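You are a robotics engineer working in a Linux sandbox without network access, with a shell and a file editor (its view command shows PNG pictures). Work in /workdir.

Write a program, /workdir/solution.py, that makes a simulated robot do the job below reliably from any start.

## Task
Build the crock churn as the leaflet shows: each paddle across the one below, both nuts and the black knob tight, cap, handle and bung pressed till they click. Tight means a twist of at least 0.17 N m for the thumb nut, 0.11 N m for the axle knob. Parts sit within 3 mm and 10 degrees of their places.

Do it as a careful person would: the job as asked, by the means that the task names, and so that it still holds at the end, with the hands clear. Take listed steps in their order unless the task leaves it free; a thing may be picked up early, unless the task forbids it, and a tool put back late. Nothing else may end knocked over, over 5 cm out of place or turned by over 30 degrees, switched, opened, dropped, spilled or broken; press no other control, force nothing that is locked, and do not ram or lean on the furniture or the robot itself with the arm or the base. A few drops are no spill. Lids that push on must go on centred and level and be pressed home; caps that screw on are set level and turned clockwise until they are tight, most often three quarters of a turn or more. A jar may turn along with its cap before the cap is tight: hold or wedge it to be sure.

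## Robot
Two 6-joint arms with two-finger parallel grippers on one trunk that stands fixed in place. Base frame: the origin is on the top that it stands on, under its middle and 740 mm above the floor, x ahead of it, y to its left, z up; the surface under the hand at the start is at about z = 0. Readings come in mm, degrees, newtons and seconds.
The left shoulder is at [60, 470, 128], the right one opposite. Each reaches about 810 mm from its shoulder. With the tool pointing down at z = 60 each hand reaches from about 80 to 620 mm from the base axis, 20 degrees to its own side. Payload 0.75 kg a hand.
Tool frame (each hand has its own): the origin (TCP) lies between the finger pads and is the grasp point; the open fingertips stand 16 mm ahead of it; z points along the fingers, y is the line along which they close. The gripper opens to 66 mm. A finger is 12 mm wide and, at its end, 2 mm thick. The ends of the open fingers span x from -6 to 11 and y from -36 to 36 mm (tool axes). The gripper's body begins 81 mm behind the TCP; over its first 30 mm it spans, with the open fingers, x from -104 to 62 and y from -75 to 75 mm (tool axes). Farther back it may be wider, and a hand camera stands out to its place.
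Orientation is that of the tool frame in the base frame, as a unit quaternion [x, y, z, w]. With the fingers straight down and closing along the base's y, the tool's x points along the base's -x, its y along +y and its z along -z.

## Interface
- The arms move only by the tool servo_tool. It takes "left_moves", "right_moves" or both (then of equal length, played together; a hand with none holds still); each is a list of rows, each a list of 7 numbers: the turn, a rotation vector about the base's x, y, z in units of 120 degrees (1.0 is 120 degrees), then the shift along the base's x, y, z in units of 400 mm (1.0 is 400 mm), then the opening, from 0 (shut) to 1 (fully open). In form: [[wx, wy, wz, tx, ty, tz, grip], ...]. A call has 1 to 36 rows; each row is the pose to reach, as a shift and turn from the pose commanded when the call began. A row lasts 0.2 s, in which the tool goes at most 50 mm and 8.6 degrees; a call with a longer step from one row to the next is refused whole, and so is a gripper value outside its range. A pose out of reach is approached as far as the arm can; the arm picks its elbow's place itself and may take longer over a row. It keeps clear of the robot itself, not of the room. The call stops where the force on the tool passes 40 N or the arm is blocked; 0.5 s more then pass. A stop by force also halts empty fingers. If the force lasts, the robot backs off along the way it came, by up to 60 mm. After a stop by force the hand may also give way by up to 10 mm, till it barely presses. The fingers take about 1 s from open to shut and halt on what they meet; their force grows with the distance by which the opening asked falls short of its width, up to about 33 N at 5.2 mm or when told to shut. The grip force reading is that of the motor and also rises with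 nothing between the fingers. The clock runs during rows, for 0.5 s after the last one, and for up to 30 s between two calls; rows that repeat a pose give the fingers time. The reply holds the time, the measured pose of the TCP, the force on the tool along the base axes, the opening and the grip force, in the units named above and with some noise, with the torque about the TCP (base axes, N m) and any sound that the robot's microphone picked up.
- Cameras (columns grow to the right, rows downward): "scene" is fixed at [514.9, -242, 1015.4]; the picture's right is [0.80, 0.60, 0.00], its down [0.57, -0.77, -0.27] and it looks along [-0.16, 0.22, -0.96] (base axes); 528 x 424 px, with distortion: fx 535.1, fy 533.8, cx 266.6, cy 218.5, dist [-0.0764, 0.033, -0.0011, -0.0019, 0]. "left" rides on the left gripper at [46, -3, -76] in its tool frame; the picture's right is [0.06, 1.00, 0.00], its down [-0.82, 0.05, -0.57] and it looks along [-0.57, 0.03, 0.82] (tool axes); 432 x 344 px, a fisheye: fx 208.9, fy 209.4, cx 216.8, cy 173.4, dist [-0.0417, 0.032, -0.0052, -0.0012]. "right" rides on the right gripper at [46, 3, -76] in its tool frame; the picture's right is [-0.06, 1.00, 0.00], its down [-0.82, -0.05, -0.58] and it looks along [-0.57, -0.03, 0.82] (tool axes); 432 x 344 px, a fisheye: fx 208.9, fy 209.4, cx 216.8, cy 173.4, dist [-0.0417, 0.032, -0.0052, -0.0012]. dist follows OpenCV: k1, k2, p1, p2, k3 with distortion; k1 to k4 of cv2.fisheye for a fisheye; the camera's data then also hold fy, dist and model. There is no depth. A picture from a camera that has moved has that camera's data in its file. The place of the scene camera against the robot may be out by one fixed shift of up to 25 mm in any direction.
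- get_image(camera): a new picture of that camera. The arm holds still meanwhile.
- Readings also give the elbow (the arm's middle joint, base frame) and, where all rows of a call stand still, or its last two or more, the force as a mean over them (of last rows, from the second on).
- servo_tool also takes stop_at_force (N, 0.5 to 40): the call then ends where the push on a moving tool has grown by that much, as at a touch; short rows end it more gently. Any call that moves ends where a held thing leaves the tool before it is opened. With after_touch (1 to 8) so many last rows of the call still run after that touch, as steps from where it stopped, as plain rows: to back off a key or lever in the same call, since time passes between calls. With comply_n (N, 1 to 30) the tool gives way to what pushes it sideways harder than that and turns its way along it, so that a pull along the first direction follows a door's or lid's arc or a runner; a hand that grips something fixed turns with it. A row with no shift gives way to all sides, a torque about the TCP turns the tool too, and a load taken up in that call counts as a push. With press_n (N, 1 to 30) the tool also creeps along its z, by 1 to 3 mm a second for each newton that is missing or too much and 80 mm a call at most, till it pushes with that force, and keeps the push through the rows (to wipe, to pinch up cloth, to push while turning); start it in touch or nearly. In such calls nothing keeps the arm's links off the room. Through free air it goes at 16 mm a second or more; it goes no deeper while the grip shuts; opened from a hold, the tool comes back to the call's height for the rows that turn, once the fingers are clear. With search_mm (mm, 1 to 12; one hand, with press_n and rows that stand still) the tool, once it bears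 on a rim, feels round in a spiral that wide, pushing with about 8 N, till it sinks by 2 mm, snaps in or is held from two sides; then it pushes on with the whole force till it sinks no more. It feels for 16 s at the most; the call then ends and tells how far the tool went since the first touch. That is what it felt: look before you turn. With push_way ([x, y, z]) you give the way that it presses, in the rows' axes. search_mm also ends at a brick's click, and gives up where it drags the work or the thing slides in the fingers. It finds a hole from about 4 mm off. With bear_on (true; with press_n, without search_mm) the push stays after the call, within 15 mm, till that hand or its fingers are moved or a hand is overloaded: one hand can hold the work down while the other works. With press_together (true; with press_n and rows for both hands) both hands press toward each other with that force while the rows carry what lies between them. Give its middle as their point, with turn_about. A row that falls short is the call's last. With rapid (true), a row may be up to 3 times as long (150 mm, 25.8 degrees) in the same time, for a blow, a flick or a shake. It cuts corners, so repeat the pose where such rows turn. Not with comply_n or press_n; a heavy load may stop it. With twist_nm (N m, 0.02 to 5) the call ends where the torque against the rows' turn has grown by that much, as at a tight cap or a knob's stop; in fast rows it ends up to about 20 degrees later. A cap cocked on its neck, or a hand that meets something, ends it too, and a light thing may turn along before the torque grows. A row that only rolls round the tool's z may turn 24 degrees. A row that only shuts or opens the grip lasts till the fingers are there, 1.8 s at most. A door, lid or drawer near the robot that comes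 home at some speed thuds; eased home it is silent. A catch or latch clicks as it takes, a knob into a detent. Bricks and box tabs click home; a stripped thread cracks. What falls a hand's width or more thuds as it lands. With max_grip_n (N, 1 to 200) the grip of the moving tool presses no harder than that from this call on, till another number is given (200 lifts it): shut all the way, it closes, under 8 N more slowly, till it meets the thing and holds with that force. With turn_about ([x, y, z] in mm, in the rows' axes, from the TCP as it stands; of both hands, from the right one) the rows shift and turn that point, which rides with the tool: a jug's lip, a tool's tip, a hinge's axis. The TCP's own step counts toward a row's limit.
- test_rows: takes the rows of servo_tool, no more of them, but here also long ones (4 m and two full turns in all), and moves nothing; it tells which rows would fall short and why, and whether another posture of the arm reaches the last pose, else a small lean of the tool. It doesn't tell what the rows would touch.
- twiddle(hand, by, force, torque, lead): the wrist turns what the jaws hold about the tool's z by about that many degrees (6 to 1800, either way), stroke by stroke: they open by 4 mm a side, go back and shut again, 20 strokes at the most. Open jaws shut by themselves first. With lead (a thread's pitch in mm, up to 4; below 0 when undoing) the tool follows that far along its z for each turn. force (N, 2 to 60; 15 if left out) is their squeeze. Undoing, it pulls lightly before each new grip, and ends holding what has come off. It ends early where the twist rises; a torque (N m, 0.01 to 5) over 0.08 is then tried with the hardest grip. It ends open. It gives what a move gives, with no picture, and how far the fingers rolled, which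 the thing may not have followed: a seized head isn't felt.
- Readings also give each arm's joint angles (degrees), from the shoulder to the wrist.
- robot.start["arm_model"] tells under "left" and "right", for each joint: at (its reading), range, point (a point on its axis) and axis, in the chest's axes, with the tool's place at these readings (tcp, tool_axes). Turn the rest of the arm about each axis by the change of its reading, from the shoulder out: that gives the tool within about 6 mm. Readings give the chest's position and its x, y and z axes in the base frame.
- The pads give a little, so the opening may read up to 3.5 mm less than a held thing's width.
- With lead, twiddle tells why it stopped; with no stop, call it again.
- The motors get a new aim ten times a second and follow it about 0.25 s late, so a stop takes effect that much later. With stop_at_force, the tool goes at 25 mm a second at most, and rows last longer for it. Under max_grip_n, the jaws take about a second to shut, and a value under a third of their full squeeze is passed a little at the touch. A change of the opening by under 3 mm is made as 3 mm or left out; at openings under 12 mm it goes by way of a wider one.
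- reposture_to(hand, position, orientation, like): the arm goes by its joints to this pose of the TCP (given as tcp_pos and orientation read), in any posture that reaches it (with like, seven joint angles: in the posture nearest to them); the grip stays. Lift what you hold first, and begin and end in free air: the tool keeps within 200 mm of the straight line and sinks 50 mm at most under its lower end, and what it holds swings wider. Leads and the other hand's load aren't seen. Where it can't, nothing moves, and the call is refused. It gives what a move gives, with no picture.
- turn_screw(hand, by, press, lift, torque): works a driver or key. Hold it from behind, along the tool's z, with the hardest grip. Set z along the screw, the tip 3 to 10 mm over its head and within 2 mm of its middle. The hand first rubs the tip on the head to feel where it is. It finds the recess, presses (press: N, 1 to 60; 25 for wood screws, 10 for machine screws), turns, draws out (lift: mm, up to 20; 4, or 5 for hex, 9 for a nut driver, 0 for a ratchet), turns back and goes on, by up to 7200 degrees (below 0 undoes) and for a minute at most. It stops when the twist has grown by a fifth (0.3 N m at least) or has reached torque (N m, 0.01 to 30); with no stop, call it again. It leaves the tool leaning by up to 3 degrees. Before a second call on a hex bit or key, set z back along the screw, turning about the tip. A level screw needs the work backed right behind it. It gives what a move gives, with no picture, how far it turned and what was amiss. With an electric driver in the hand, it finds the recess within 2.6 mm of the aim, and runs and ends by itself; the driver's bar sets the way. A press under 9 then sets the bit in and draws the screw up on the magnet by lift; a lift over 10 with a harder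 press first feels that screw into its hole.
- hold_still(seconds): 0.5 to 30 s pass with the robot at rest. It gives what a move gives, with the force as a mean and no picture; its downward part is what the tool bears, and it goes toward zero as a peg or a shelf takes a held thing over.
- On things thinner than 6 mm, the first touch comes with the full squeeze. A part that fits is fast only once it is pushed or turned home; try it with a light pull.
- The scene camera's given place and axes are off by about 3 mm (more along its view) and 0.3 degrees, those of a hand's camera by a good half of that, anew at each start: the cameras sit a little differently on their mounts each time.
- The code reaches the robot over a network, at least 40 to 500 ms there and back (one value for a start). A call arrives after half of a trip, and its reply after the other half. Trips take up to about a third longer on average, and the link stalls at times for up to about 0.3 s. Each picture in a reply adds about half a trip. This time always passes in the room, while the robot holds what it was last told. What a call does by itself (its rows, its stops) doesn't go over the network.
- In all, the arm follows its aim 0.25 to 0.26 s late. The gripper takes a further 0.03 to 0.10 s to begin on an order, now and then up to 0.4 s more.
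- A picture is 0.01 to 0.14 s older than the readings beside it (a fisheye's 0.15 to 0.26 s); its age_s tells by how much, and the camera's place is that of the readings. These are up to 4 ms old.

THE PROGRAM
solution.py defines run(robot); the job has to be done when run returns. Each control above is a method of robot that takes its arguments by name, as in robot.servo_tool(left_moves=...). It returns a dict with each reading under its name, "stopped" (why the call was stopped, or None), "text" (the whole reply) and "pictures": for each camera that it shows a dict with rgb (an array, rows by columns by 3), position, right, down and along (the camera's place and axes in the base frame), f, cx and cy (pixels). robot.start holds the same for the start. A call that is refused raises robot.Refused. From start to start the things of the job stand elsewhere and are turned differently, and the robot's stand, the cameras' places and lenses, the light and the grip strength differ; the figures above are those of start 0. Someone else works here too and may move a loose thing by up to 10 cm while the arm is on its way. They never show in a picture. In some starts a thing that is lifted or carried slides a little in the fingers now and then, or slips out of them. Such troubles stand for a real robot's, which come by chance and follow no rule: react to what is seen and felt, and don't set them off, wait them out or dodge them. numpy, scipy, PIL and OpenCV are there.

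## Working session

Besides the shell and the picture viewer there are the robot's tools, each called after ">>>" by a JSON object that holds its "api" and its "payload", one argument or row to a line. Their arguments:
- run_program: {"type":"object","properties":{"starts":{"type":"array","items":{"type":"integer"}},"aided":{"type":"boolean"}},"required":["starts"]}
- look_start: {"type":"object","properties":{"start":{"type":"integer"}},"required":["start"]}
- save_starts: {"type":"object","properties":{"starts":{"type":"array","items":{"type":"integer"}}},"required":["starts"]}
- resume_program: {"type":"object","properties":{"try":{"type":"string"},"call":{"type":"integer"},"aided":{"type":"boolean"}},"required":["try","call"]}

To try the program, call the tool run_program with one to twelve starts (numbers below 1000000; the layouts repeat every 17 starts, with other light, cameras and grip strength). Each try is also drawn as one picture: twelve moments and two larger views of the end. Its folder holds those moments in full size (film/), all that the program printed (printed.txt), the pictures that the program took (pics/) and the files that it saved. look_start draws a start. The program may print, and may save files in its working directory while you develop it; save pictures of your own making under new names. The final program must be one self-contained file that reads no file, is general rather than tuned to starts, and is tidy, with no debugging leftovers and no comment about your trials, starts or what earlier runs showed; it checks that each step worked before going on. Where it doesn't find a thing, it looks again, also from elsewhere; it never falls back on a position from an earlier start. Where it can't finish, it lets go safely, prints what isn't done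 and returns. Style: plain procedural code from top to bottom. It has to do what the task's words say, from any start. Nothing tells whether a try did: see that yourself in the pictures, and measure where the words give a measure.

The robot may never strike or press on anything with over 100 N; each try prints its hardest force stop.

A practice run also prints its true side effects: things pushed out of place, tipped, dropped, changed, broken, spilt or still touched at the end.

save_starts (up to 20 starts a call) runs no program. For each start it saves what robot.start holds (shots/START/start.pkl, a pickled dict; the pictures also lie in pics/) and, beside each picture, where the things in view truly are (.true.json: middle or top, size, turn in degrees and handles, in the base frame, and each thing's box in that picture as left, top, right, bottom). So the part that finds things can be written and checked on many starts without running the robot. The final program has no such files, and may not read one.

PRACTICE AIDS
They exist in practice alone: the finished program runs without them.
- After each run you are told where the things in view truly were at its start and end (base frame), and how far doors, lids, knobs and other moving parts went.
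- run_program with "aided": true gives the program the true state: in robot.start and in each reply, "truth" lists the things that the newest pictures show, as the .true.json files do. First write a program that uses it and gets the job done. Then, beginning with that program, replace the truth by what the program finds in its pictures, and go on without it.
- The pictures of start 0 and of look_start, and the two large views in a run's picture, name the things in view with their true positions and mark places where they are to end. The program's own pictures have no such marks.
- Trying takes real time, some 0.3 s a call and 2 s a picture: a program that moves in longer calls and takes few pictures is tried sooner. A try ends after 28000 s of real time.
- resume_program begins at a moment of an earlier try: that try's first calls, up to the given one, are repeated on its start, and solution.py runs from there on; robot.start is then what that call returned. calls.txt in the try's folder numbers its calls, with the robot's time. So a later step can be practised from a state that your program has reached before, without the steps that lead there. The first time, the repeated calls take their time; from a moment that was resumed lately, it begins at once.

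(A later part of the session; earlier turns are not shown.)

```bash
cd /workdir && cat src/40_world.py src/50_plan.py
```

```text
# ---------------------------------------------------------------- where arms, cameras and things truly are
# One Kalman filter holds, for each arm, 6 joint offsets and 3 sags; then 6 errors of the scene camera; then the
# churn's x, y and yaw, and the height of the board.

SLOT = dict(left=0, right=9, scene=18, churn=24)
LOOSE = np.array([4, 4, .3, .003, .003, .12])          # how far a lying thing may be from where it was last seen
FIXED = np.array([.1, .1, .15, .002, .002, .002])
GOOD = .42                                             # share of its edges that a thing must show


def start_filter(start):
    arm = np.radians([.6, .9, .7, 2.5, 2, 3, .9, .7, .7])
    S['x'] = np.r_[np.zeros(27), 10.]
    S['cov'] = np.diag(np.r_[arm, arm, 14, 14, 14, .006, .006, .006, 50, 50, .3, 1.5] ** 2)
    for hand in HANDS:
        pic = start['pictures'][hand]
        given = inv(pose(*read_pose(start, hand))) @ camera_pose(pic)
        T, _, score = fit(as_view(pic), FINGERS, inv(given), np.array([1.5, 1.5, 2, .002, .002, .002]), reaches=(8, 6, 4, 3, 2, 1.5))
        S[hand].update(mount=inv(T) if score > .6 else given, last_look=S[hand]['q'])


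def flex(hand, q, x=None):
    """True joint angles less the read ones."""
    x = (S['x'] if x is None else x)[SLOT[hand]:]
    a, b, c = np.cos([q[1], q[2] - q[1], q[2] - q[1] + q[4]])
    return x[:6] + np.array([0, -x[6] * (.6 * a + .35 * b + .08 * c), x[7] * (.8 * b + .2 * c), 0, x[8] * c, 0])


def tool(hand, q=None, x=None):
    q = S[hand]['q'] if q is None else q
    return pose(*chain(hand, q + flex(hand, q, x))[2:])


def reading_for(hand, T):
    """The joint readings at which the tool truly is at T."""
    q = joints(hand, T[:3, 3], T[:3, :3])
    return q - flex(hand, q - flex(hand, q))


def camera(view, x=None):
    x, name = S['x'] if x is None else x, view['name']
    if name == 'scene':
        return nudged(camera_pose(view), x[SLOT['scene']:SLOT['churn']])
    return tool(name, view['q'], x) @ S[name]['mount']


def base(x=None):
    x, y, yaw, z = (S['x'] if x is None else x)[SLOT['churn']:]
    return flat(x, y, z, yaw)


def board(x=None):
    return flat(z=base(x)[2, 3])


def loosen(mm):
    """The crock stands loose: allow for its having been pushed so far."""
    i = SLOT['churn'] + np.arange(3)
    S['cov'][i, i] += np.square([mm, mm, mm / 70])


def look(name):
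    view = dict(as_view(S['robot'].get_image(camera=name)['pictures'][name]), name=name)
    if name != 'scene':
        arm, i = S[name], SLOT[name] + np.arange(6)
        hide_fingers(view, arm['mount'], arm['gap'] + 1.5 * bool(arm['held']))
        S['cov'][i, i] += (.002 * min(np.abs(arm['q'] - arm['last_look'])[:5].max(), .5) * np.array([.5, .5, .7, 1, 1, 1])) ** 2
        view['q'] = arm['last_look'] = arm['q']
    return view


def part(name, k=0):
    return [t for t in S['things'] if t['name'] == name][k]


def where(thing, x=None):
    """A thing's pose: in a hand, on the churn, or lying on the board."""
    if thing['state'] == 'held':
        return tool(thing['hand'], x=x) @ thing['pose']
    return (base(x) if thing['state'] == 'built' else board(x)) @ thing['pose']


def hiders(view, but):
    C = inv(camera(view))
    return [(t['shape'], C @ where(t)) for t in S['things'] if t['shape'] is not but['shape'] and t['state'] in ('held', 'built')]


def measure(view, thing, spread, guess=None, learn=True, shape=None, **how):
    """Fit a thing where it is expected, within spread, and let the filter learn from it. Gives its pose and a score."""
    x, P = S['x'], S['cov']
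    T0 = inv(camera(view)) @ where(thing)
    J = np.column_stack([apart(T0, inv(camera(view, x + e)) @ where(thing, x + e)) / 1e-5 for e in np.eye(len(x)) * 1e-5])
    cov = J @ P @ J.T + np.diag(np.square(spread))
    T, told, score = fit(view, shape or thing['shape'], T0 if guess is None else inv(camera(view)) @ guess, cov,
                         hiders(view, thing), prior=T0, **how)
    if learn and score > GOOD:
        gain = P @ J.T @ inv(cov)
        S['x'] = x + gain @ apart(T0, T)
        P = P - gain @ (cov - inv(told + inv(cov))) @ gain.T
        S['cov'] = (P + P.T) / 2
    return camera(view) @ T, score


def yaws_near(shape, yaw, span):
    """The turns worth trying for a shape, within span degrees of yaw."""
    span = min(span, shape['period'] / 2)
    return yaw + np.radians(np.linspace(-span, span, 2 * int(span / min(170 / shape['size'], 12)) + 1))


def see_landmark(view, radius=0):
    """Measure the crock, or the plate once it covers it; where it is not as expected, search ever wider."""
    mark, before, best = S['landmark'], S['cov'].copy(), (0, None, S['cov'])
    for radius, span, slack in ((radius, 8, 0), (14, 10, 8), (70, 45, 40)):
        W = where(mark)
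        loosen(slack)
        found = search(view, camera(view), mark['shape'], W, radius, yaws_near(mark['shape'], yaw_of(W), span), 2) if radius else []
        for guess in [None] + [T for _, T in found]:
            score = measure(view, mark, FIXED, guess, learn=False)[1]
            if score > (max(best[0] + .08, .52) if slack else best[0]):
                best = score, guess, S['cov'].copy()
        if best[0] > .6:
            break
    S['cov'] = best[2] if best[0] else before
    return measure(view, mark, FIXED, best[1])[1]


def spun(shape):
    """The turns that a thing may have made unnoticed."""
    return [flat(yaw=a) for a in np.radians(shape.get('spins', [0]))]


def see_lying(view, thing, radius, span):
    """Find a lying thing again within radius and span (degrees) of where it was; true if it was found."""
    W, shape, was = where(thing), thing['shape'], thing['pose']
    tries = []
    for _, T in search(view, camera(view), shape, W, radius, yaws_near(shape, yaw_of(W), span)):
        thing['pose'] = flat(T[0, 3], T[1, 3], was[2, 3], yaw_of(T))
        tries.append((measure(view, thing, LOOSE, learn=False)[1], thing['pose']))
    score, thing['pose'] = max(tries + [(0, was)], key=first)
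    if score < GOOD:
        thing['pose'] = was
        return False
    T, score = measure(view, thing, LOOSE)
    thing['pose'] = flat(T[0, 3], T[1, 3], was[2, 3], yaw_of(T))
    thing['score'] = score
    return True


def see_held(view, thing, spread):
    """Measure how a thing sits in the fingers, even if it has slid there. spread is given along the tool's axes."""
    eye = inv(tool(thing['hand'], view['q'])) @ camera(view)

    def tried(G):
        A = np.kron(np.eye(2), G[:3, :3].T)
        A[:3, 3:] = np.cross(G[:3, :3].T @ (PINCH - G[:3, 3]), G[:3, :3]).T
        T, _, score = fit(view, thing['shape'], inv(eye) @ G, A @ np.diag(np.square(spread)) @ A.T, reaches=(6, 4, 3, 2, 1.5, 1.2))
        return score, eye @ T
    score, G = max((tried(thing['pose'] @ U) for U in spun(thing['shape'])), key=first)
    if score < GOOD + .04:
        slides = [pose(PINCH + (x, 0, z), about(1, a)) @ pose(-PINCH) for x, z, a in product((-4, 0, 4), (-4, 0, 5), np.linspace(-.54, .54, 7))]
        score, G = max((score + .08, G), *(tried(U @ thing['pose']) for U in slides), key=first)
    if score < GOOD:
        raise Trouble('the %s cannot be made out in the fingers' % thing['name'])
    thing['pose'] = G
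    return score


def see_built(view, thing, spread):
    """Measure how a part stands in the churn."""
    tries = [measure(view, dict(thing, pose=thing['pose'] @ U), spread, learn=False)[::-1] for U in spun(thing['shape'])]
    score, T = max(tries, key=first)
    if score > GOOD:
        thing['pose'] = inv(base()) @ T
    return score


# ---------------------------------------------------------------- planning and moving

PINCH = np.array([2.5, 0, 10])                         # where the pads meet a thing, in the tool's axes
TIP = np.array([3.7, 0, 16])                           # the middle of the shut fingertips


def hand_points(gap):
    """Points on the outside of fingers, gripper and camera, in the tool's axes."""
    cuts = np.array([(16, -1.5, 8.5, 2.5), (-20, -15, 16, 18), (-34, -21, 27, 36), (-55, -29, 27, 42)])
    cuts = np.vstack([np.linspace(a, b, n, endpoint=False) for a, b, n in zip(cuts, cuts[1:], (8, 2, 2))] + [cuts[-1]])
    pts = [(x, s * (gap / 2 + y), z) for z, x0, x1, w in cuts for x in (x0, (x0 + x1) / 2, x1) for y in (1, w) for s in (-1, 1)]
    pts += [(x, y, -81) for x in np.linspace(-104, 62, 9) for y in np.linspace(-1, 1, 7) * (75 if abs(x) < 30 else 42)]
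    return np.array(pts + [(x, y, z) for x, z in ((40, -66), (64, -72)) for y in (-22, 0, 22)])


def bulk(shape):
    return shape.get('bulk') or shape['solids'] + shape.get('unseen', [])


def distance(solids, P):
    """How far each of the points P is from the solids."""
    out = []
    for s in solids:
        d = P[:, :2] - s['at']
        if 'r' in s:
            r = np.hypot(*d.T)
            side = np.maximum(r - s['r'], s['bore'] - r if s['bore'] else -99)
        else:
            e = np.abs(d) - s['half']
            side = np.hypot(*np.maximum(e, 0).T) + np.minimum(e.max(1), 0)
        over = P[:, 2] - s['z'][1]
        if 'slope' in s:
            over = np.maximum(over, (P[:, 2] - s['slope'] * (d[:, 1] + s['half'][1])) / np.hypot(1, s['slope']))
        out.append(np.hypot(np.maximum(side, 0), np.maximum(over, 0)) + np.minimum(np.maximum(side, over), 0))
    return np.min(out, 0)


def obstacles(but=None, near=None):
    """The solids of all that stands about; with near, only those round that pose that rise over it."""
    world = []
    for thing in S['things']:
        if thing['state'] in ('lying', 'built', 'fixed') and thing is not but:
            W, solids = where(thing), bulk(thing['shape'])
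            if near is not None:
                close = norm((W - near)[:2, 3]) < 170 + thing['shape']['size']
                solids = [s for s in solids if close and W[2, 3] + s['z'][1] > near[2, 3] + 1]
            world += [(solids, inv(W))] if solids else []
    return world


def room(P, world):
    """The least distance from the points P to the obstacles."""
    return min([distance(solids, apply(U, P)).min() for solids, U in world] + [99])


def body_points(thing):
    pts = []
    for s in bulk(thing['shape']):
        edge = ring(s['r'], s['z'][0], *s['at']) if 'r' in s else frame(*s['half'], s['z'][0], *s['at'])
        pts.append(edge[::4, :3])
    return np.vstack(pts)


def arm_room(hand, q):
    """How far the links stay from the leaflet; below zero also where a joint would be near its end."""
    ends = np.degrees([q[1] - .2, q[2] - .2, q[4] - .2, 2.18 - q[4], 1.9 - abs(q[3]), 2.95 - abs(q[5])]).min()
    if ends < 0:
        return ends
    elbow, wrist = chain(hand, q)[:2]
    shoulder, tilt = S[hand]['shoulder'], q[1] + .197
    knee = shoulder + 300 * np.array([np.cos(tilt) * np.cos(q[0]), np.cos(tilt) * np.sin(q[0]), np.sin(tilt)])
    side = 58 * np.array([-np.sin(q[0]), np.cos(q[0]), 0])
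    P = np.vstack([np.linspace(shoulder, knee, 31)[10:] + i * side for i in (-1, 0, 1)] + [np.linspace(elbow, wrist, 12) - 25 * UP])
    return distance(bulk(SHAPES['leaflet']), apply(inv(where(part('leaflet'))), P)).min()


def can_reach(hand, T):
    q = joints(hand, T[:3, 3], T[:3, :3])
    return arm_room(hand, q) > 0


def raised(T, dz):
    return flat(z=dz) @ T


def grasp(shape, jaws, lean):
    """A thing's pose in the tool's axes, with the jaws closing along jaws and the fingers leaning about that line."""
    drop = (16 - PINCH[2]) * np.cos(lean) + (8.5 - PINCH[0]) * abs(np.sin(lean))
    R = pointing(jaws - np.pi / 2, lean)
    return inv(pose(np.r_[shape.get('at', (0, 0)), shape['floor'] + 2 + drop] - R @ PINCH, R))


def go(hand, T, step=40, **how):
    return follow(hand, line(hand, S[hand]['q'], reading_for(hand, T), step), **how)


def heading(hand, P):
    return np.arctan2(*(P - S[hand]['shoulder'])[1::-1])


def pointing(toward, lean):
    """The tool's axes with the fingers down and leaning out that way, its camera on the near side."""
    return about(2, toward) @ about(1, np.pi - lean)


def lifted_clear(hand, T, height, points):
    """T raised till all the points are over the height; leaned and drawn in as far as the arm needs for that."""
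    toward = np.r_[(T[:3, 3] - S[hand]['shoulder'])[:2], 0]
    toward /= norm(toward)
    for lean in np.radians([0, 6, 12, 18, 24, 30]):
        U = pose(T[:3, 3], turn(lean * np.cross(toward, UP)) @ T[:3, :3])
        U = raised(U, max(0, height - apply(U, points)[:, 2].min()))
        if can_reach(hand, U):
            break
    return U


def travel(hand, T, grip=None):
    """Take the hand to T over everything that stands in between."""
    arm, world = S[hand], obstacles()
    points = hand_points(arm['gap'] if grip is None else max(arm['gap'], 66 * grip))
    if arm['held']:
        points = np.vstack([points, apply(arm['held']['pose'], body_points(arm['held']))])
    now = tool(hand)
    need = min(18, room(apply(now, points), world) - 2, room(apply(T, points), world) - 2)
    spare = min(16, arm_room(hand, arm['q']), arm_room(hand, reading_for(hand, T))) - 1
    for height in range(0, 260, 20):
        q0, q1 = [reading_for(hand, lifted_clear(hand, U, height, points)) for U in (now, T)]
        across = arc(hand, q0, q1, 40)
        P = np.vstack([apply(tool(hand, q), points) for q in across])
        if (room(P, world) > max(need, min(18, height / 6)) and min(arm_room(hand, q) for q in across) > spare
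                and P[:, 2].min() > min(board()[2, 3] + 15, apply(T, points)[:, 2].min() - 1)):
            break
    end = reading_for(hand, T)
    path = across if np.abs(q0 - arm['q']).max() < .01 else line(hand, arm['q'], q0, 30) + across
    if np.abs(end - q1).max() > .01:
        path = path + line(hand, q1, end, 25)
    if arm['lost']:
        if np.abs(q0 - arm['q']).max() > .01:
            follow(hand, line(hand, arm['q'], q0, 30))
        reposture(hand, arm['q'])
        return travel(hand, T, grip)
    if fell_short(follow(hand, path, grip=grip)):
        raise Trouble('the %s arm was stopped on its way' % hand)
    if norm((tool(hand) - T)[:3, 3]) > 14:
        reposture(hand, end)


def resting(hand):
    """The readings at which a dip will leave the joints."""
    arm = S[hand]
    return arm['q'].copy() if arm['rest'] is None else arm['aim'] + arm['rest']


def wrist_for(hand, T, point):
    """Readings that put a point of the tool where T has it, with azimuth and bend left as they stand."""
    q, free = resting(hand), [1, 3, 4, 5]

    def miss(q):
        U = tool(hand, q)
        return np.r_[apply(U, point) - apply(T, point), 50 * rotvec(U[:3, :3] @ T[:3, :3].T)[2]]
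    for _ in range(3):
        J = np.column_stack([(miss(q + e) - miss(q)) / 1e-5 for e in np.eye(6)[free] * 1e-5])
        q[free] -= np.linalg.solve(J.T @ J + np.eye(4), J.T @ miss(q))
    return q


def lifted(hand, q, height):
    """q with the whole arm swung up about the shoulder by that height."""
    return q + np.eye(6)[1] * height / norm((chain(hand, q)[2] - S[hand]['shoulder'])[:2])


def dip(hand, T, point, height=0., step=3, free=True):
    """Swing the arm about its shoulder till a point of the tool is so high over its place in T. The other joints
    shake loose meanwhile and come to rest at steady offsets from their aims, so this is the finest move there is."""
    arm = S[hand]
    rest, goal, end = arm['rest'], wrist_for(hand, T, point), arm['q'].copy()
    end[1] = lifted(hand, goal, height)[1]
    reply = follow(hand, arc(hand, arm['q'], end, step), learn=free, shift=(goal - resting(hand)) * (0, 0, 0, 1, 1, 1))
    if not arm['lost']:
        now = arm['q'] - arm['aim']
        arm['rest'] = rest if not free else now if rest is None else .4 * rest + .6 * now
    return reply


def settle(hand, T, point, height, step=10):
    """Stand so high over T that a dip ends there, with the last millimetres left to the wrist."""
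    arm = S[hand]
    for _ in range(3):
        goal = lifted(hand, reading_for(hand, T), height + 8)
        if arm['rest'] is None:
            follow(hand, line(hand, arm['q'], goal, step))
        elif norm(apart(tool(hand, wrist_for(hand, T, point)), T)[3:]) > np.radians(1.2):
            back = lifted(hand, goal, 8) - (np.sign(goal[0] - arm['q'][0]) * .012, 0, .015, 0, 0, 0)
            follow(hand, [back] * 2 + arc(hand, back, goal, 6))
        else:
            return
        dip(hand, T, point, height)


def lower(hand, T):
    """Dip till the pads are at T, and again where the arm has stuck short of it."""
    for _ in range(3):
        dip(hand, T, PINCH, step=5)
        if (tool(hand) - T)[2, 3] < 1.8:
            return


def set_jaws(hand, gap, **how):
    send(hand, [S[hand]['aim']], [min(gap / 66, 1.)], **how)


def parking(hand):
    return pose(S[hand]['shoulder'] * (1, 1.05, 0) + (310, 0, 300), about(1, np.pi))


def park(hand):
    if norm((tool(hand) - parking(hand))[:3, 3]) > 40:
        travel(hand, parking(hand))
```

```bash
cd /workdir && cat src/60_grasp.py src/65_survey.py dev/h.py dev/truthworld.py dev/spy.py dev/env.py
```

```text
# ---------------------------------------------------------------- choosing a grasp, taking up and setting down

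SLIP = np.array([2, .4, 2, .03, .08, .08])             # how far a thing may sit from where the fingers were set on it


def leans_to(most, step=6):
    return np.radians([0] + [s * a for a in range(step, most + 1, step) for s in (1, -1)])


def pose_cost(hand, T, points, world, lift):
    """What it costs to have the tool at T and to lift it from there; inf where that cannot be."""
    qs = [joints(hand, T[:3, 3] + dz * UP, T[:3, :3]) for dz in (0, lift)]
    spare = min(arm_room(hand, q) for q in qs)
    clear = room(apply(T, points), world) if spare > 0 else 0
    if clear < 2:
        return np.inf
    return np.degrees(np.arccos(min(-T[2, 2], 1))) + 40 / min(clear, 12) + 300 / min(spare + 2, 26) + 2 * qs[0][5] ** 2 + max(0, 45 - np.degrees(qs[0][2])) ** 2 / 25


def jaws_free(shape, G, gap):
    """How far the fingers stay from the other parts of the thing that they grip."""
    return distance(shape['beside'], apply(inv(G), hand_points(gap)[:60])).min() if 'beside' in shape else 99


def grasp_costs(hand, thing, W, gap, lift, leans, falls=(0,), shove=False):
    """What each grasp of a thing at W costs, by jaws and lean, and how far above W the hand has to stay.
    With shove, the closing fingers may turn the thing."""
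    shape = thing['shape']
    world, points = obstacles(thing, W), hand_points(gap)
    costs = np.full((len(shape['jaws']), len(leans)), np.inf)
    stays = np.zeros(costs.shape)
    for i, j in np.ndindex(costs.shape):
        G = grasp(shape, np.radians(shape['jaws'][i]), leans[j])
        T = W @ inv(G)
        if not can_reach(hand, raised(T, falls[-1])) or apply(inv(G), points)[:, 2].min() < shape['floor'] + 1:
            continue
        free = jaws_free(shape, G, gap if shove else shape['width'])
        for fall in falls if free > (2 if shove else .3) else ():
            costs[i, j] = pose_cost(hand, raised(T, fall), points, world, lift - fall) + fall / 4 + 12 / (2 + min(free, 6))
            stays[i, j] = fall
            if np.isfinite(costs[i, j]):
                break
    return costs, stays


def plan_direct(thing, W, job):
    """The best hand and grasp for taking a thing from W straight to its seat."""
    shape, ways, leans = thing['shape'], [dict(cost=np.inf)], leans_to(job['lean'])
    jaws = np.array(shape['jaws'])
    turns = jaws[None] - jaws[:, None]
    for hand in HANDS:
        if hand not in job['costs']:
            job['costs'][hand] = grasp_costs(hand, thing, seat(job), shape['width'] + 8, job['clear'] + 22, leans, job['falls'])
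        put, stays = job['costs'][hand]
        if np.isfinite(put.min()):
            take = grasp_costs(hand, thing, W, shape['width'] + 18, 45, leans)[0]
            total = take[:, None] + put[None] + np.where(turns % (shape['period'] or 1), np.inf, 0)[..., None]
            i, k, j = np.unravel_index(total.argmin(), total.shape)
            ways.append(dict(cost=total[i, k, j], hand=hand, grasp=grasp(shape, np.radians(jaws[i]), leans[j]),
                             gap=shape['width'] + 18, turn=np.radians(turns[i, k]), fall=stays[k, j]))
    return min(ways, key=lambda way: way['cost'])


def free_spots(thing, job, hand):
    """Places on the board, or on the plate while that lies there, from which a thing is easily brought to its seat."""
    grid = np.stack(np.meshgrid(np.arange(0, 800, 10.), np.arange(-500, 500, 10.), [board()[2, 3]]), -1).reshape(-1, 3)
    grid = grid[[cv2.pointPolygonTest(S['board'], (x, y), True) > -25 for x, y, _ in grid]]
    free = np.min([distance(solids, apply(U, grid)) for solids, U in obstacles(thing)], 0) - thing['shape']['size']
    far = {h: np.linalg.norm(grid - S[h]['shoulder'], axis=1) for h in HANDS}
    nearest = np.min([far[h] + 999 * np.isinf(job['costs'][h][0].min()) for h in HANDS], 0)
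    spots = []
    for k in np.argsort(np.maximum(nearest, 500) + np.maximum(far[hand], 540) - np.minimum(free, 40)):
        if free[k] > 15 and len(spots) < 6 and all(norm(grid[k] - p) > 25 for p in spots):
            spots.append(grid[k])
    plate = part('plate')
    return spots + [apply(where(plate), (x, 0, 10)) for x in (-48, 48) if plate['state'] == 'lying' and plate is not thing]


def plan_spot(thing, job, hand, G):
    """Where to set down a thing that is held as G, so that it can be taken up well; and what that costs."""
    shape, points, puts = thing['shape'], hand_points(thing['shape']['width'] + 14), []
    for p in free_spots(thing, job, hand):
        world, here = obstacles(thing, pose(p)), []
        for yaw in np.radians(ANY):
            spot = flat(*p, yaw)
            if room(apply(spot, body_points(thing)), world) > 12:
                here.append((pose_cost(hand, spot @ inv(G), points, world, 45), spot))
        puts += sorted(here, key=first)[:3 if shape['period'] else 1]
    puts = [(cost / 3 + plan_direct(thing, spot, job)['cost'], spot) for cost, spot in puts if np.isfinite(cost)]
    return min(puts + [(np.inf, None)], key=first)


def turned_free(shape, G):
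    """A grasp after the closing fingers have turned the thing till they are clear of its other parts."""
    turns = sorted(np.radians(range(-60, 61, 3)), key=abs)
    return next((G @ flat(yaw=a) for a in turns if jaws_free(shape, G @ flat(yaw=a), shape['width']) > 0), G)


def plan_relay(thing, job):
    """The easiest grasp of a thing by any hand, however it leans, for moving it to a better spot."""
    shape, ways, leans = thing['shape'], [dict(cost=np.inf)], leans_to(54, 3)
    gap = 66 if 'beside' in shape else shape['width'] + 22
    for hand in HANDS:
        take = grasp_costs(hand, thing, where(thing), gap, 45, leans, shove=True)[0]
        i, j = np.unravel_index(take.argmin(), take.shape)
        if np.isfinite(take[i, j]):
            G = grasp(shape, np.radians(shape['jaws'][i]), leans[j])
            cost, spot = plan_spot(thing, job, hand, turned_free(shape, G))
            ways.append(dict(cost=take[i, j] + cost, hand=hand, grasp=G, gap=gap, spot=spot))
    return min(ways, key=lambda way: way['cost'])


def use(hand):
    """Get the other arm out of the way."""
    park(HANDS[1 - HANDS.index(hand)])


def look_at(P, hands=HANDS, least=150):
    """Take a picture of the place P with a hand's camera, from as near as is safe."""
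    ways, world, points = [], obstacles(), hand_points(66)
    for hand, swing, lean, rise in product(hands, np.radians(range(-90, 91, 30)), np.radians([0, 15, 30]), (0, 30, 60, 100)):
        R = pointing(heading(hand, P) + swing, lean)
        sight, eye = R @ (-.34, 0, .94), R @ S[hand]['mount'][:3, 3]
        T = pose(P - eye + sight * (max(least, P[2] + 50) + rise + eye[2] - P[2]) / sight[2], R)
        if can_reach(hand, T) and room(apply(T, points), world) > 15:
            far = np.abs(reading_for(hand, T) - S[hand]['q']).max()
            ways.append((pose_cost(hand, T, points, world, 0) + rise / 3 + 5 * far, hand, T))
    if not ways:
        raise Trouble('no hand can look there')
    _, hand, T = min(ways, key=first)
    use(hand)
    travel(hand, T, grip=1.)
    return look(hand)


def find_again(thing, hand, radius, span):
    if not see_lying(look(hand), thing, radius, span):
        raise Trouble('the %s is not where it was' % thing['name'])


def take_up(thing, way):
    hand, shape, G = way['hand'], thing['shape'], way['grasp']
    arm, clear = S[hand], shape['top'] + 3 - shape['floor']
    use(hand)
    travel(hand, raised(where(thing) @ inv(G), max(45, clear + 15)), grip=way['gap'] / 66)
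    find_again(thing, hand, 25, 20)
    settle(hand, where(thing) @ inv(G), PINCH, clear, 15)
    find_again(thing, hand, 6, 6)
    T = where(thing) @ inv(G)
    settle(hand, T, PINCH, clear)
    lower(hand, T)
    G = inv(tool(hand)) @ where(thing)
    set_jaws(hand, 0)
    if abs(arm['gap'] + 1.5 - shape['width']) > 4:
        raise Trouble('the fingers missed the %s' % thing['name'])
    G[1, 3] -= apply(G, np.r_[shape.get('at', (0, 0)), shape['floor'] + 8])[1]
    thing.update(state='held', hand=hand, pose=turned_free(shape, G))
    arm['held'] = thing
    go(hand, raised(T, 30), 10)
    see_held(look(hand), thing, SLIP)


def let_go(thing, state, W, gap):
    hand = thing['hand']
    set_jaws(hand, gap)
    S[hand]['held'] = None
    thing.update(state=state, pose=inv(base() if state == 'built' else board()) @ W)


def set_down(thing, spot):
    hand = thing['hand']
    travel(hand, raised(spot, 25) @ inv(thing['pose']))
    see_held(look(hand), thing, SLIP)
    go(hand, raised(spot, 4) @ inv(thing['pose']), 10)
    go(hand, raised(spot, -3) @ inv(thing['pose']), 3, learn=False)
    W = where(thing)
    let_go(thing, 'lying', flat(W[0, 3], W[1, 3], spot[2, 3], yaw_of(W)), thing['shape']['width'] + 14)
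    go(hand, raised(tool(hand), 40), 12)


# ---------------------------------------------------------------- finding everything

def unfold():
    """From the start, with nothing known yet: raise the hands and swing them out to the sides."""
    for hand in HANDS:
        reposture(hand, S[hand]['q'])
        high = lifted(hand, S[hand]['q'], 340 - tool(hand)[2, 3])
        follow(hand, arc(hand, S[hand]['q'], high, 40) + arc(hand, high, reading_for(hand, parking(hand)), 40))
import traceback, glob
_out=open('trace.txt','w',buffering=1); _print=print
def print(*a,**k): _print(*a,**k,file=_out)
def now(): return S['reply']['time_s']
def B(T): 
    D=inv(base())@T; return '[%.1f %.1f %.1f | tilt %.1f %.1f yaw %.1f]'%(*D[:3,3],*np.degrees(D[:2,2]),np.degrees(yaw_of(D)))
def key(r): return '%.2f_%.1f_%.1f'%(r['time_s'],r['left_tcp_pos'][0],r['right_tcp_pos'][0])
def checkpoint(tag):
    note(S['robot'].hold_still(seconds=.5))
    d={k:v for k,v in S.items() if k not in('robot',)}
    pickle.dump(d,open('/workdir/ck/%s.pkl'%key(S['reply']),'wb')); print('== CHECKPOINT',tag,'call',S['calls0']+len(LOG)-1,'t',now()); dump()
def restore(robot):
    if robot.start['time_s']>0:
        num=lambda k:np.array([float(x) for x in k.split('_')]); me=num(key(robot.start))
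        f=min(glob.glob('/workdir/ck/*.pkl'),key=lambda f:norm((num(os.path.basename(f)[:-4])-me)*(5,1,1))); print('restore',f,me)
        S.update(pickle.load(open(f,'rb')))
        for t in S['things']: t['shape']=SHAPES[t['name']]
        return True
def traced(name,show):
    f=globals()[name]
    def g(*a,**k):
        r=f(*a,**k)
        try: print('%6.1f #%d %s %s'%(now(),len(LOG)-1,name,show(r,*a,**k)))
        except Exception as e: print(name,'?',repr(e))
        return r
    globals()[name]=g
def truths(name=None):
    for n,k,o in LOG[::-1]:
        if n=='get_image' and o.get('truth'):
            c=[t for t in o['truth'] if t['name']=='churn crock']
            if c: S['tc']=flat(*c[0]['centre'][:2],10,np.radians(c[0]['yaw']))
            if 'tc' not in S: return ''
            return '; '.join('%s %s yaw %.0f tilt %s z %s'%(NAMES[t['name']],apply(inv(S['tc']),t['centre'])[:2].round(1),wrap(t['yaw']-np.degrees(yaw_of(S['tc'])),360),t['tilt'],np.array(t['foot_top_z'])-10) for t in o['truth'] if t['name'] in NAMES and NAMES[t['name']]==name)
    return ''
def G_(T): 
    D=T@np.diag([1,-1,-1,1]); return '%s rot %s'%(T[:3,3].round(2),np.degrees(np.r_[D[:2,2],yaw_of(D)]).round(1))
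def extra(r): return [l for l in r['text'].split('\n') if not l.startswith(('left_','right_','time_s','chest','truth')) and l.strip() and 'joints allow' not in l]
traced('see_lying',lambda r,v,t,*a:'%s %s %.2f %s'%(t['name'],r,t.get('score',0),B(where(t))))
traced('see_held',lambda r,v,t,*a:'%s %.2f %s gap %.1f'%(t['name'],r,G_(t['pose']),S[t['hand']]['gap']))
traced('see_landmark',lambda r,*a:'%.2f %s'%(r,np.r_[S['x'][24:26],np.degrees(S['x'][26]),S['x'][27]].round(1)))
traced('see_built',lambda r,v,t,*a:'%s %.2f %s'%(t['name'],r,B(where(t))))
traced('settle',lambda r,h,T,p,*a:'askew %s'%(np.degrees(apart(tool(h,wrist_for(h,T,p)),T)[3:]).round(1)))
def held_(h):
    t=S[h]['held']; return B(where(t)) if t else 'tool '+B(tool(h))
def _dip(r,h,T,p,height=0.,*a,**k):
    q=S[h]['q'].copy(); q[1]=wrist_for(h,T,p)[1]; e=T[:3,:3].T@(apply(tool(h,q),p)-apply(T,p))
    return 'h %.1f at %.1f err %.2f %.2f -> %s Fz %.0f %s'%(height,(apply(tool(h),p)-apply(T,p))[2],e[0],e[1],held_(h),r[h+'_wrist_force'][2],extra(r) or '')
traced('dip',_dip)
traced('touch',lambda r,t,j,dx,dy:'%s %s %s -> %.1f (entry %.1f)'%(t['name'],dx,dy,r,j['entry']))
#traced('see_turn',lambda r,v,t:'%s %.2f %s TRUTH %s'%(t['name'],r,B(where(t)),truths(t['name'])))
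traced('check',lambda r,t,j:'%s %s TRUTH %s'%(t['name'],r and '%.2f %s %s'%(r[0],r[1][:3].round(1),np.degrees(r[1][3:]).round(1)),truths(t['name'])))
def _go(r,h,T,*a,**k):
    t=S[h]['held']
    return '%s miss %s F %s %s %s'%(h,(inv(base())[:3,:3]@(tool(h)[:3,3]-T[:3,3])).round(1),r[h+'_wrist_force'],B(where(t)) if t else '',extra(r) or '')
traced('go',_go)
traced('travel',lambda r,h,T,*a,**k:'%s miss %s'%(h,(tool(h)[:3,3]-T[:3,3]).round(1)))
traced('set_jaws',lambda r,h,g,**k:'%.1f -> %.1f %s'%(g,S[h]['gap'],extra(S['reply']) or ''))
traced('plan_direct',lambda r,*a:'%s %.0f'%(r.get('hand'),r['cost'])) if 0 else 0
def _roll(r,hand,by,*a,**k):
    R=S['reply']; arm=S[hand]
    return 'by %.0f roll %.1f Tz %.2f gap %.1f gf %.1f tool %s %s'%(by,np.degrees(arm['q'][5]),r,arm['gap'],R[hand+'_grip_force'],B(tool(hand)),extra(R) or '')
traced('roll',_roll)
traced('straddle',lambda r,t,j:'tool %s TRUTH %s crock %s %.0f'%(B(tool(t['hand'])),truths(t['name'])[:60],S['tc'][:2,3],np.degrees(yaw_of(S['tc']))))
_send=send
def send(hand,aims,grips=None,**k):
    r=_send(hand,aims,grips,**k)
    if 'press_n' in k: print('%6.1f #%d press %s %s F %s gap %.1f %s'%(now(),len(LOG)-1,k['press_n'],held_(hand),r[hand+'_wrist_force'],S[hand]['gap'],extra(r)))
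    return r
traced('bear_down',lambda r,h,f:'%s %s F %s gap %.1f %s'%(f,held_(h),r[h+'_wrist_force'],S[h]['gap'],extra(r) or ''))
def begin(robot):
    robot=Spy(robot); S['robot']=robot; st=robot.start
    if restore(robot):
        S['calls0']=0; return
    for h in HANDS: new_arm(st,h)
    note(st); S['calls0']=0; S['done']=0
    start_filter(st); unfold(); look('scene'); world_from_truth(LOG[-1][2]['truth'])
FITS=[]
_fit=fit
def fit(view,shape,T,spread,others=(),*a,**k):
    r=_fit(view,shape,T,spread,others,*a,**k)
    nm=lambda s:([n for n,x in SHAPES.items() if x is s]+[None])[0]
    FITS.append(dict(call=len(LOG)-1,name=nm(shape),T0=T,T=r[0],score=r[2],spread=spread,prior=k.get('prior'),others=[(nm(s),U) for s,U in others],clear=np.packbits(view['clear']),cam=view.get('name'),C=camera(view) if 'name' in view else None,base=base()))
    return r
_dump=dump
def dump():
    _dump(); pickle.dump(FITS,open('fits.pkl','wb'))
NAMES={'churn crock':'crock','gear plate':'plate','churn paddle':'paddle','dasher shaft':'shaft','brass pinion':'pinion','crank wheel':'wheel','thumb nut':'nut','shaft cap':'cap','axle knob':'knob','crank handle':'handle','cork bung':'bung','crock churn leaflet':'leaflet'}
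def world_from_truth(truth):
    S['things']=[]
    for t in truth:
        n=NAMES.get(t['name'])
        if not n: continue
        x,y=t['centre'][:2]; yaw=np.radians(t['yaw']); z=t['foot_top_z'][0]-10
        if n=='crock':
            S['x'][24:27]=x,y,yaw; S['cov'][24,24]=S['cov'][25,25]=16; S['cov'][26,26]=.02**2
            S['landmark']=th=dict(name=n,shape=SHAPES[n],pose=np.eye(4),state='built')
        else: th=dict(name=n,shape=SHAPES[n],pose=flat(x,y,z,yaw),state='fixed' if n=='leaflet' else 'lying')
        if n=='leaflet': S['leaflet']=th
        S['things'].append(th)
    S['things'].append(dict(name='socket',shape=SHAPES['socket'],pose=part('shaft')['pose'].copy(),state='fixed'))
    S['things'].append(dict(name='rack',shape=SHAPES['rack'],pose=part('plate')['pose'].copy(),state='fixed'))
    S['board']=cv2.convexHull(np.array([where(t)[:2,3] for t in S['things'] if t['state']=='lying'],np.float32))
import pickle, os, time
LOG=[]
class Spy:
    def __init__(s, r):
        s.r=r; s.start=r.start; s.Refused=r.Refused
        LOG.append(('start',{},r.start))
    def __getattr__(s, n):
        f=getattr(s.r,n)
        def g(**k):
            o=f(**k); LOG.append((n,k,o)); return o
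        return g
def dump():
    pickle.dump(LOG,open('log.pkl','wb'))
np.set_printoptions(suppress=True,precision=2,linewidth=200)
import pickle,glob,sys,json,time
for _f in sorted(glob.glob('/workdir/src/*.py')): exec(compile(open(_f).read(),_f,'exec'))
np.set_printoptions(suppress=True,precision=2,linewidth=200)
def loadrun(run):
    L=pickle.load(open(f'/workdir/runs/{run}/log.pkl','rb')); out=[]; last=None
    for i,(n,k,o) in enumerate(L):
        if 'left_tcp_pos' in o: last=o
        if n=='get_image':
            v=as_view(o['pictures'][k['camera']]); v.update(hand=k['camera'],reply=last,truth=o.get('truth'),call=i); out.append(v)
    return L,out
def zoom(rgb,box,sc):
    x0,y0,x1,y1=box
    return cv2.resize(rgb[y0:y1,x0:x1],None,fx=sc,fy=sc,interpolation=cv2.INTER_CUBIC)[...,::-1].copy()
def overlay(v,items,size=440,half=None,label=''):
    uvs=[seen_edges(v,it[0],it[1],it[2] if len(it)>2 else ())[1] for it in items]; uv=np.vstack(uvs)
    if len(uv)==0: uv=np.array([[216.,172]])
    c=(uv.min(0)+uv.max(0))/2; H,W=v['rgb'].shape[:2]; h=int(half or min(np.ptp(uv,axis=0).max()/2+10,H/2))
    x0=int(np.clip(c[0]-h,0,W-2*h)); y0=int(np.clip(c[1]-h,0,H-2*h)); sc=size/(2*h)
    im=zoom(v['rgb'],(x0,y0,x0+2*h,y0+2*h),sc)
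    for u,col in zip(uvs,[(0,255,0),(255,0,255),(255,255,0),(0,0,255)]*9):
        for a,b in u: cv2.circle(im,(int(round((a-x0+.5)*sc-.5)),int(round((b-y0+.5)*sc-.5))),1,col,-1)
    cv2.putText(im,label,(3,14),0,.5,(0,255,255),1)
    return im
def tile(ims,cols,out='/workdir/pics/a.png'):
    H=max(i.shape[0] for i in ims); W=max(i.shape[1] for i in ims)
    ims=[cv2.copyMakeBorder(i,0,H-i.shape[0],0,W-i.shape[1],0) for i in ims]
    while len(ims)%cols: ims.append(ims[0]*0)
    cv2.imwrite(out,np.vstack([np.hstack(ims[i:i+cols]) for i in range(0,len(ims),cols)]))
def tr(truth,name): return [t for t in truth if name in t['name']]
def tpose(t): return flat(t['centre'][0],t['centre'][1],t['foot_top_z'][0],np.radians(t['yaw']))
def bundle(make,par,free,items,reaches=(2.5,2,1.5,1.2,1.2),verbose=True):
    """items: [view,T,spread,prior]; fits dims and poses"""
    global shaded
    par=dict(par); par0=dict(par); real=shaded
    for reach in reaches:
        A=np.eye(len(free))*.3; b=np.array([par0[k]-par[k] for k in free])*.3; keep=[]
        for it in items:
            v,T,spread,prior=it
            eye=inv(T)[:3,3]; rec=[]
            def sh(s,P,e): rec.append(real(s,P,e)); return rec[-1]
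            shaded=sh; E=outline(make(par),eye); shaded=lambda s,P,e: rec[0]
            uv=pixels(v,apply(T,E[:,:3])); al=pixels(v,apply(T,E[:,:3]+.1*E[:,3:]))-uv; n=al[:,::-1]*(1,-1)/(np.linalg.norm(al,axis=1)[:,None]+1e-12)
            Jp=np.column_stack([((pixels(v,apply(T,outline(make({**par,k:par[k]+1e-6}),eye)[:,:3]))-uv)*n).sum(1)/1e-6 for k in free])
            shaded=real
            J=np.column_stack([((pixels(v,apply(nudged(T,d),E[:,:3]))-uv)*n).sum(1)/1e-3 for d in np.eye(6)*1e-3])
            ok=sample(v['clear'],uv,cv2.INTER_NEAREST)>0
            off,st=nearest_edges(v,uv,n,reach); w=ok*np.clip((st-5)/25,0,1)/(1+(off/(.3*reach))**2)/.25
            K=np.diag(1/np.square(spread)); H=J.T@(J*w[:,None])+K; g=J.T@(w*off)+K@apart(T,prior); X=J.T@(Jp*w[:,None])
            A+=Jp.T@(Jp*w[:,None])-X.T@np.linalg.solve(H,X); b+=Jp.T@(w*off)-X.T@np.linalg.solve(H,g); keep.append((H,g,X))
        d=np.linalg.solve(A,b)
        for k,x in zip(free,d): par[k]+=x
        for it,(H,g,X) in zip(items,keep): it[1]=nudged(it[1],np.linalg.solve(H,g-X@d))
    if verbose: print(' '.join('%s=%.2f(%.2f)'%(k,par[k],s) for k,s in zip(free,np.sqrt(np.diag(inv(A))))))
    return par
def loadfits(run):
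    L=pickle.load(open(f'/workdir/runs/{run}/log.pkl','rb')); F=pickle.load(open(f'/workdir/runs/{run}/fits.pkl','rb')); out=[]; views={}
    for f in F:
        if not f['name'] or not f['cam']: continue
        c=f['call']
        while f['cam'] not in L[c][2].get('pictures',{}): c-=1
        if c not in views:
            v=as_view(L[c][2]['pictures'][f['cam']]); v['clear']=np.unpackbits(f['clear'])[:v['clear'].size].reshape(v['clear'].shape); v['truth']=L[c][2].get('truth'); views[c]=v
        f['view']=views[c]; f['run']=run; f['others']=[(SHAPES[n],U) for n,U in f['others'] if n]; out.append(f)
    return L,out
def showfits(F,cols=5,size=380,half=None):
    tile([overlay(f['view'],[(SHAPES[f['name']],f['T'],f['others'])],size,half,'#%d %s %.2f'%(f['call'],f['name'],f['score'])) for f in F],cols)
def tcrop(L,c,name,size=330,mm=30,k=0):
    o=L[c][2]; cam=list(o['pictures'])[0]; pic=o['pictures'][cam]; t=[t for t in o.get('truth',[]) if name in t['name']]
    if len(t)<=k: return None
    X=apply(inv(camera_pose(pic)),t[k]['centre']); cx,cy=pixels(pic,X).round().astype(int); h=int(mm*pic['f']/norm(X))+8
    rgb=cv2.copyMakeBorder(pic['rgb'],200,200,200,200,0); x0,y0=cx-h+200,cy-h+200
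    im=zoom(rgb,(x0,y0,x0+2*h,y0+2*h),size/(2*h)); cv2.putText(im,str(c),(3,14),0,.5,(0,255,255),1); return im
```

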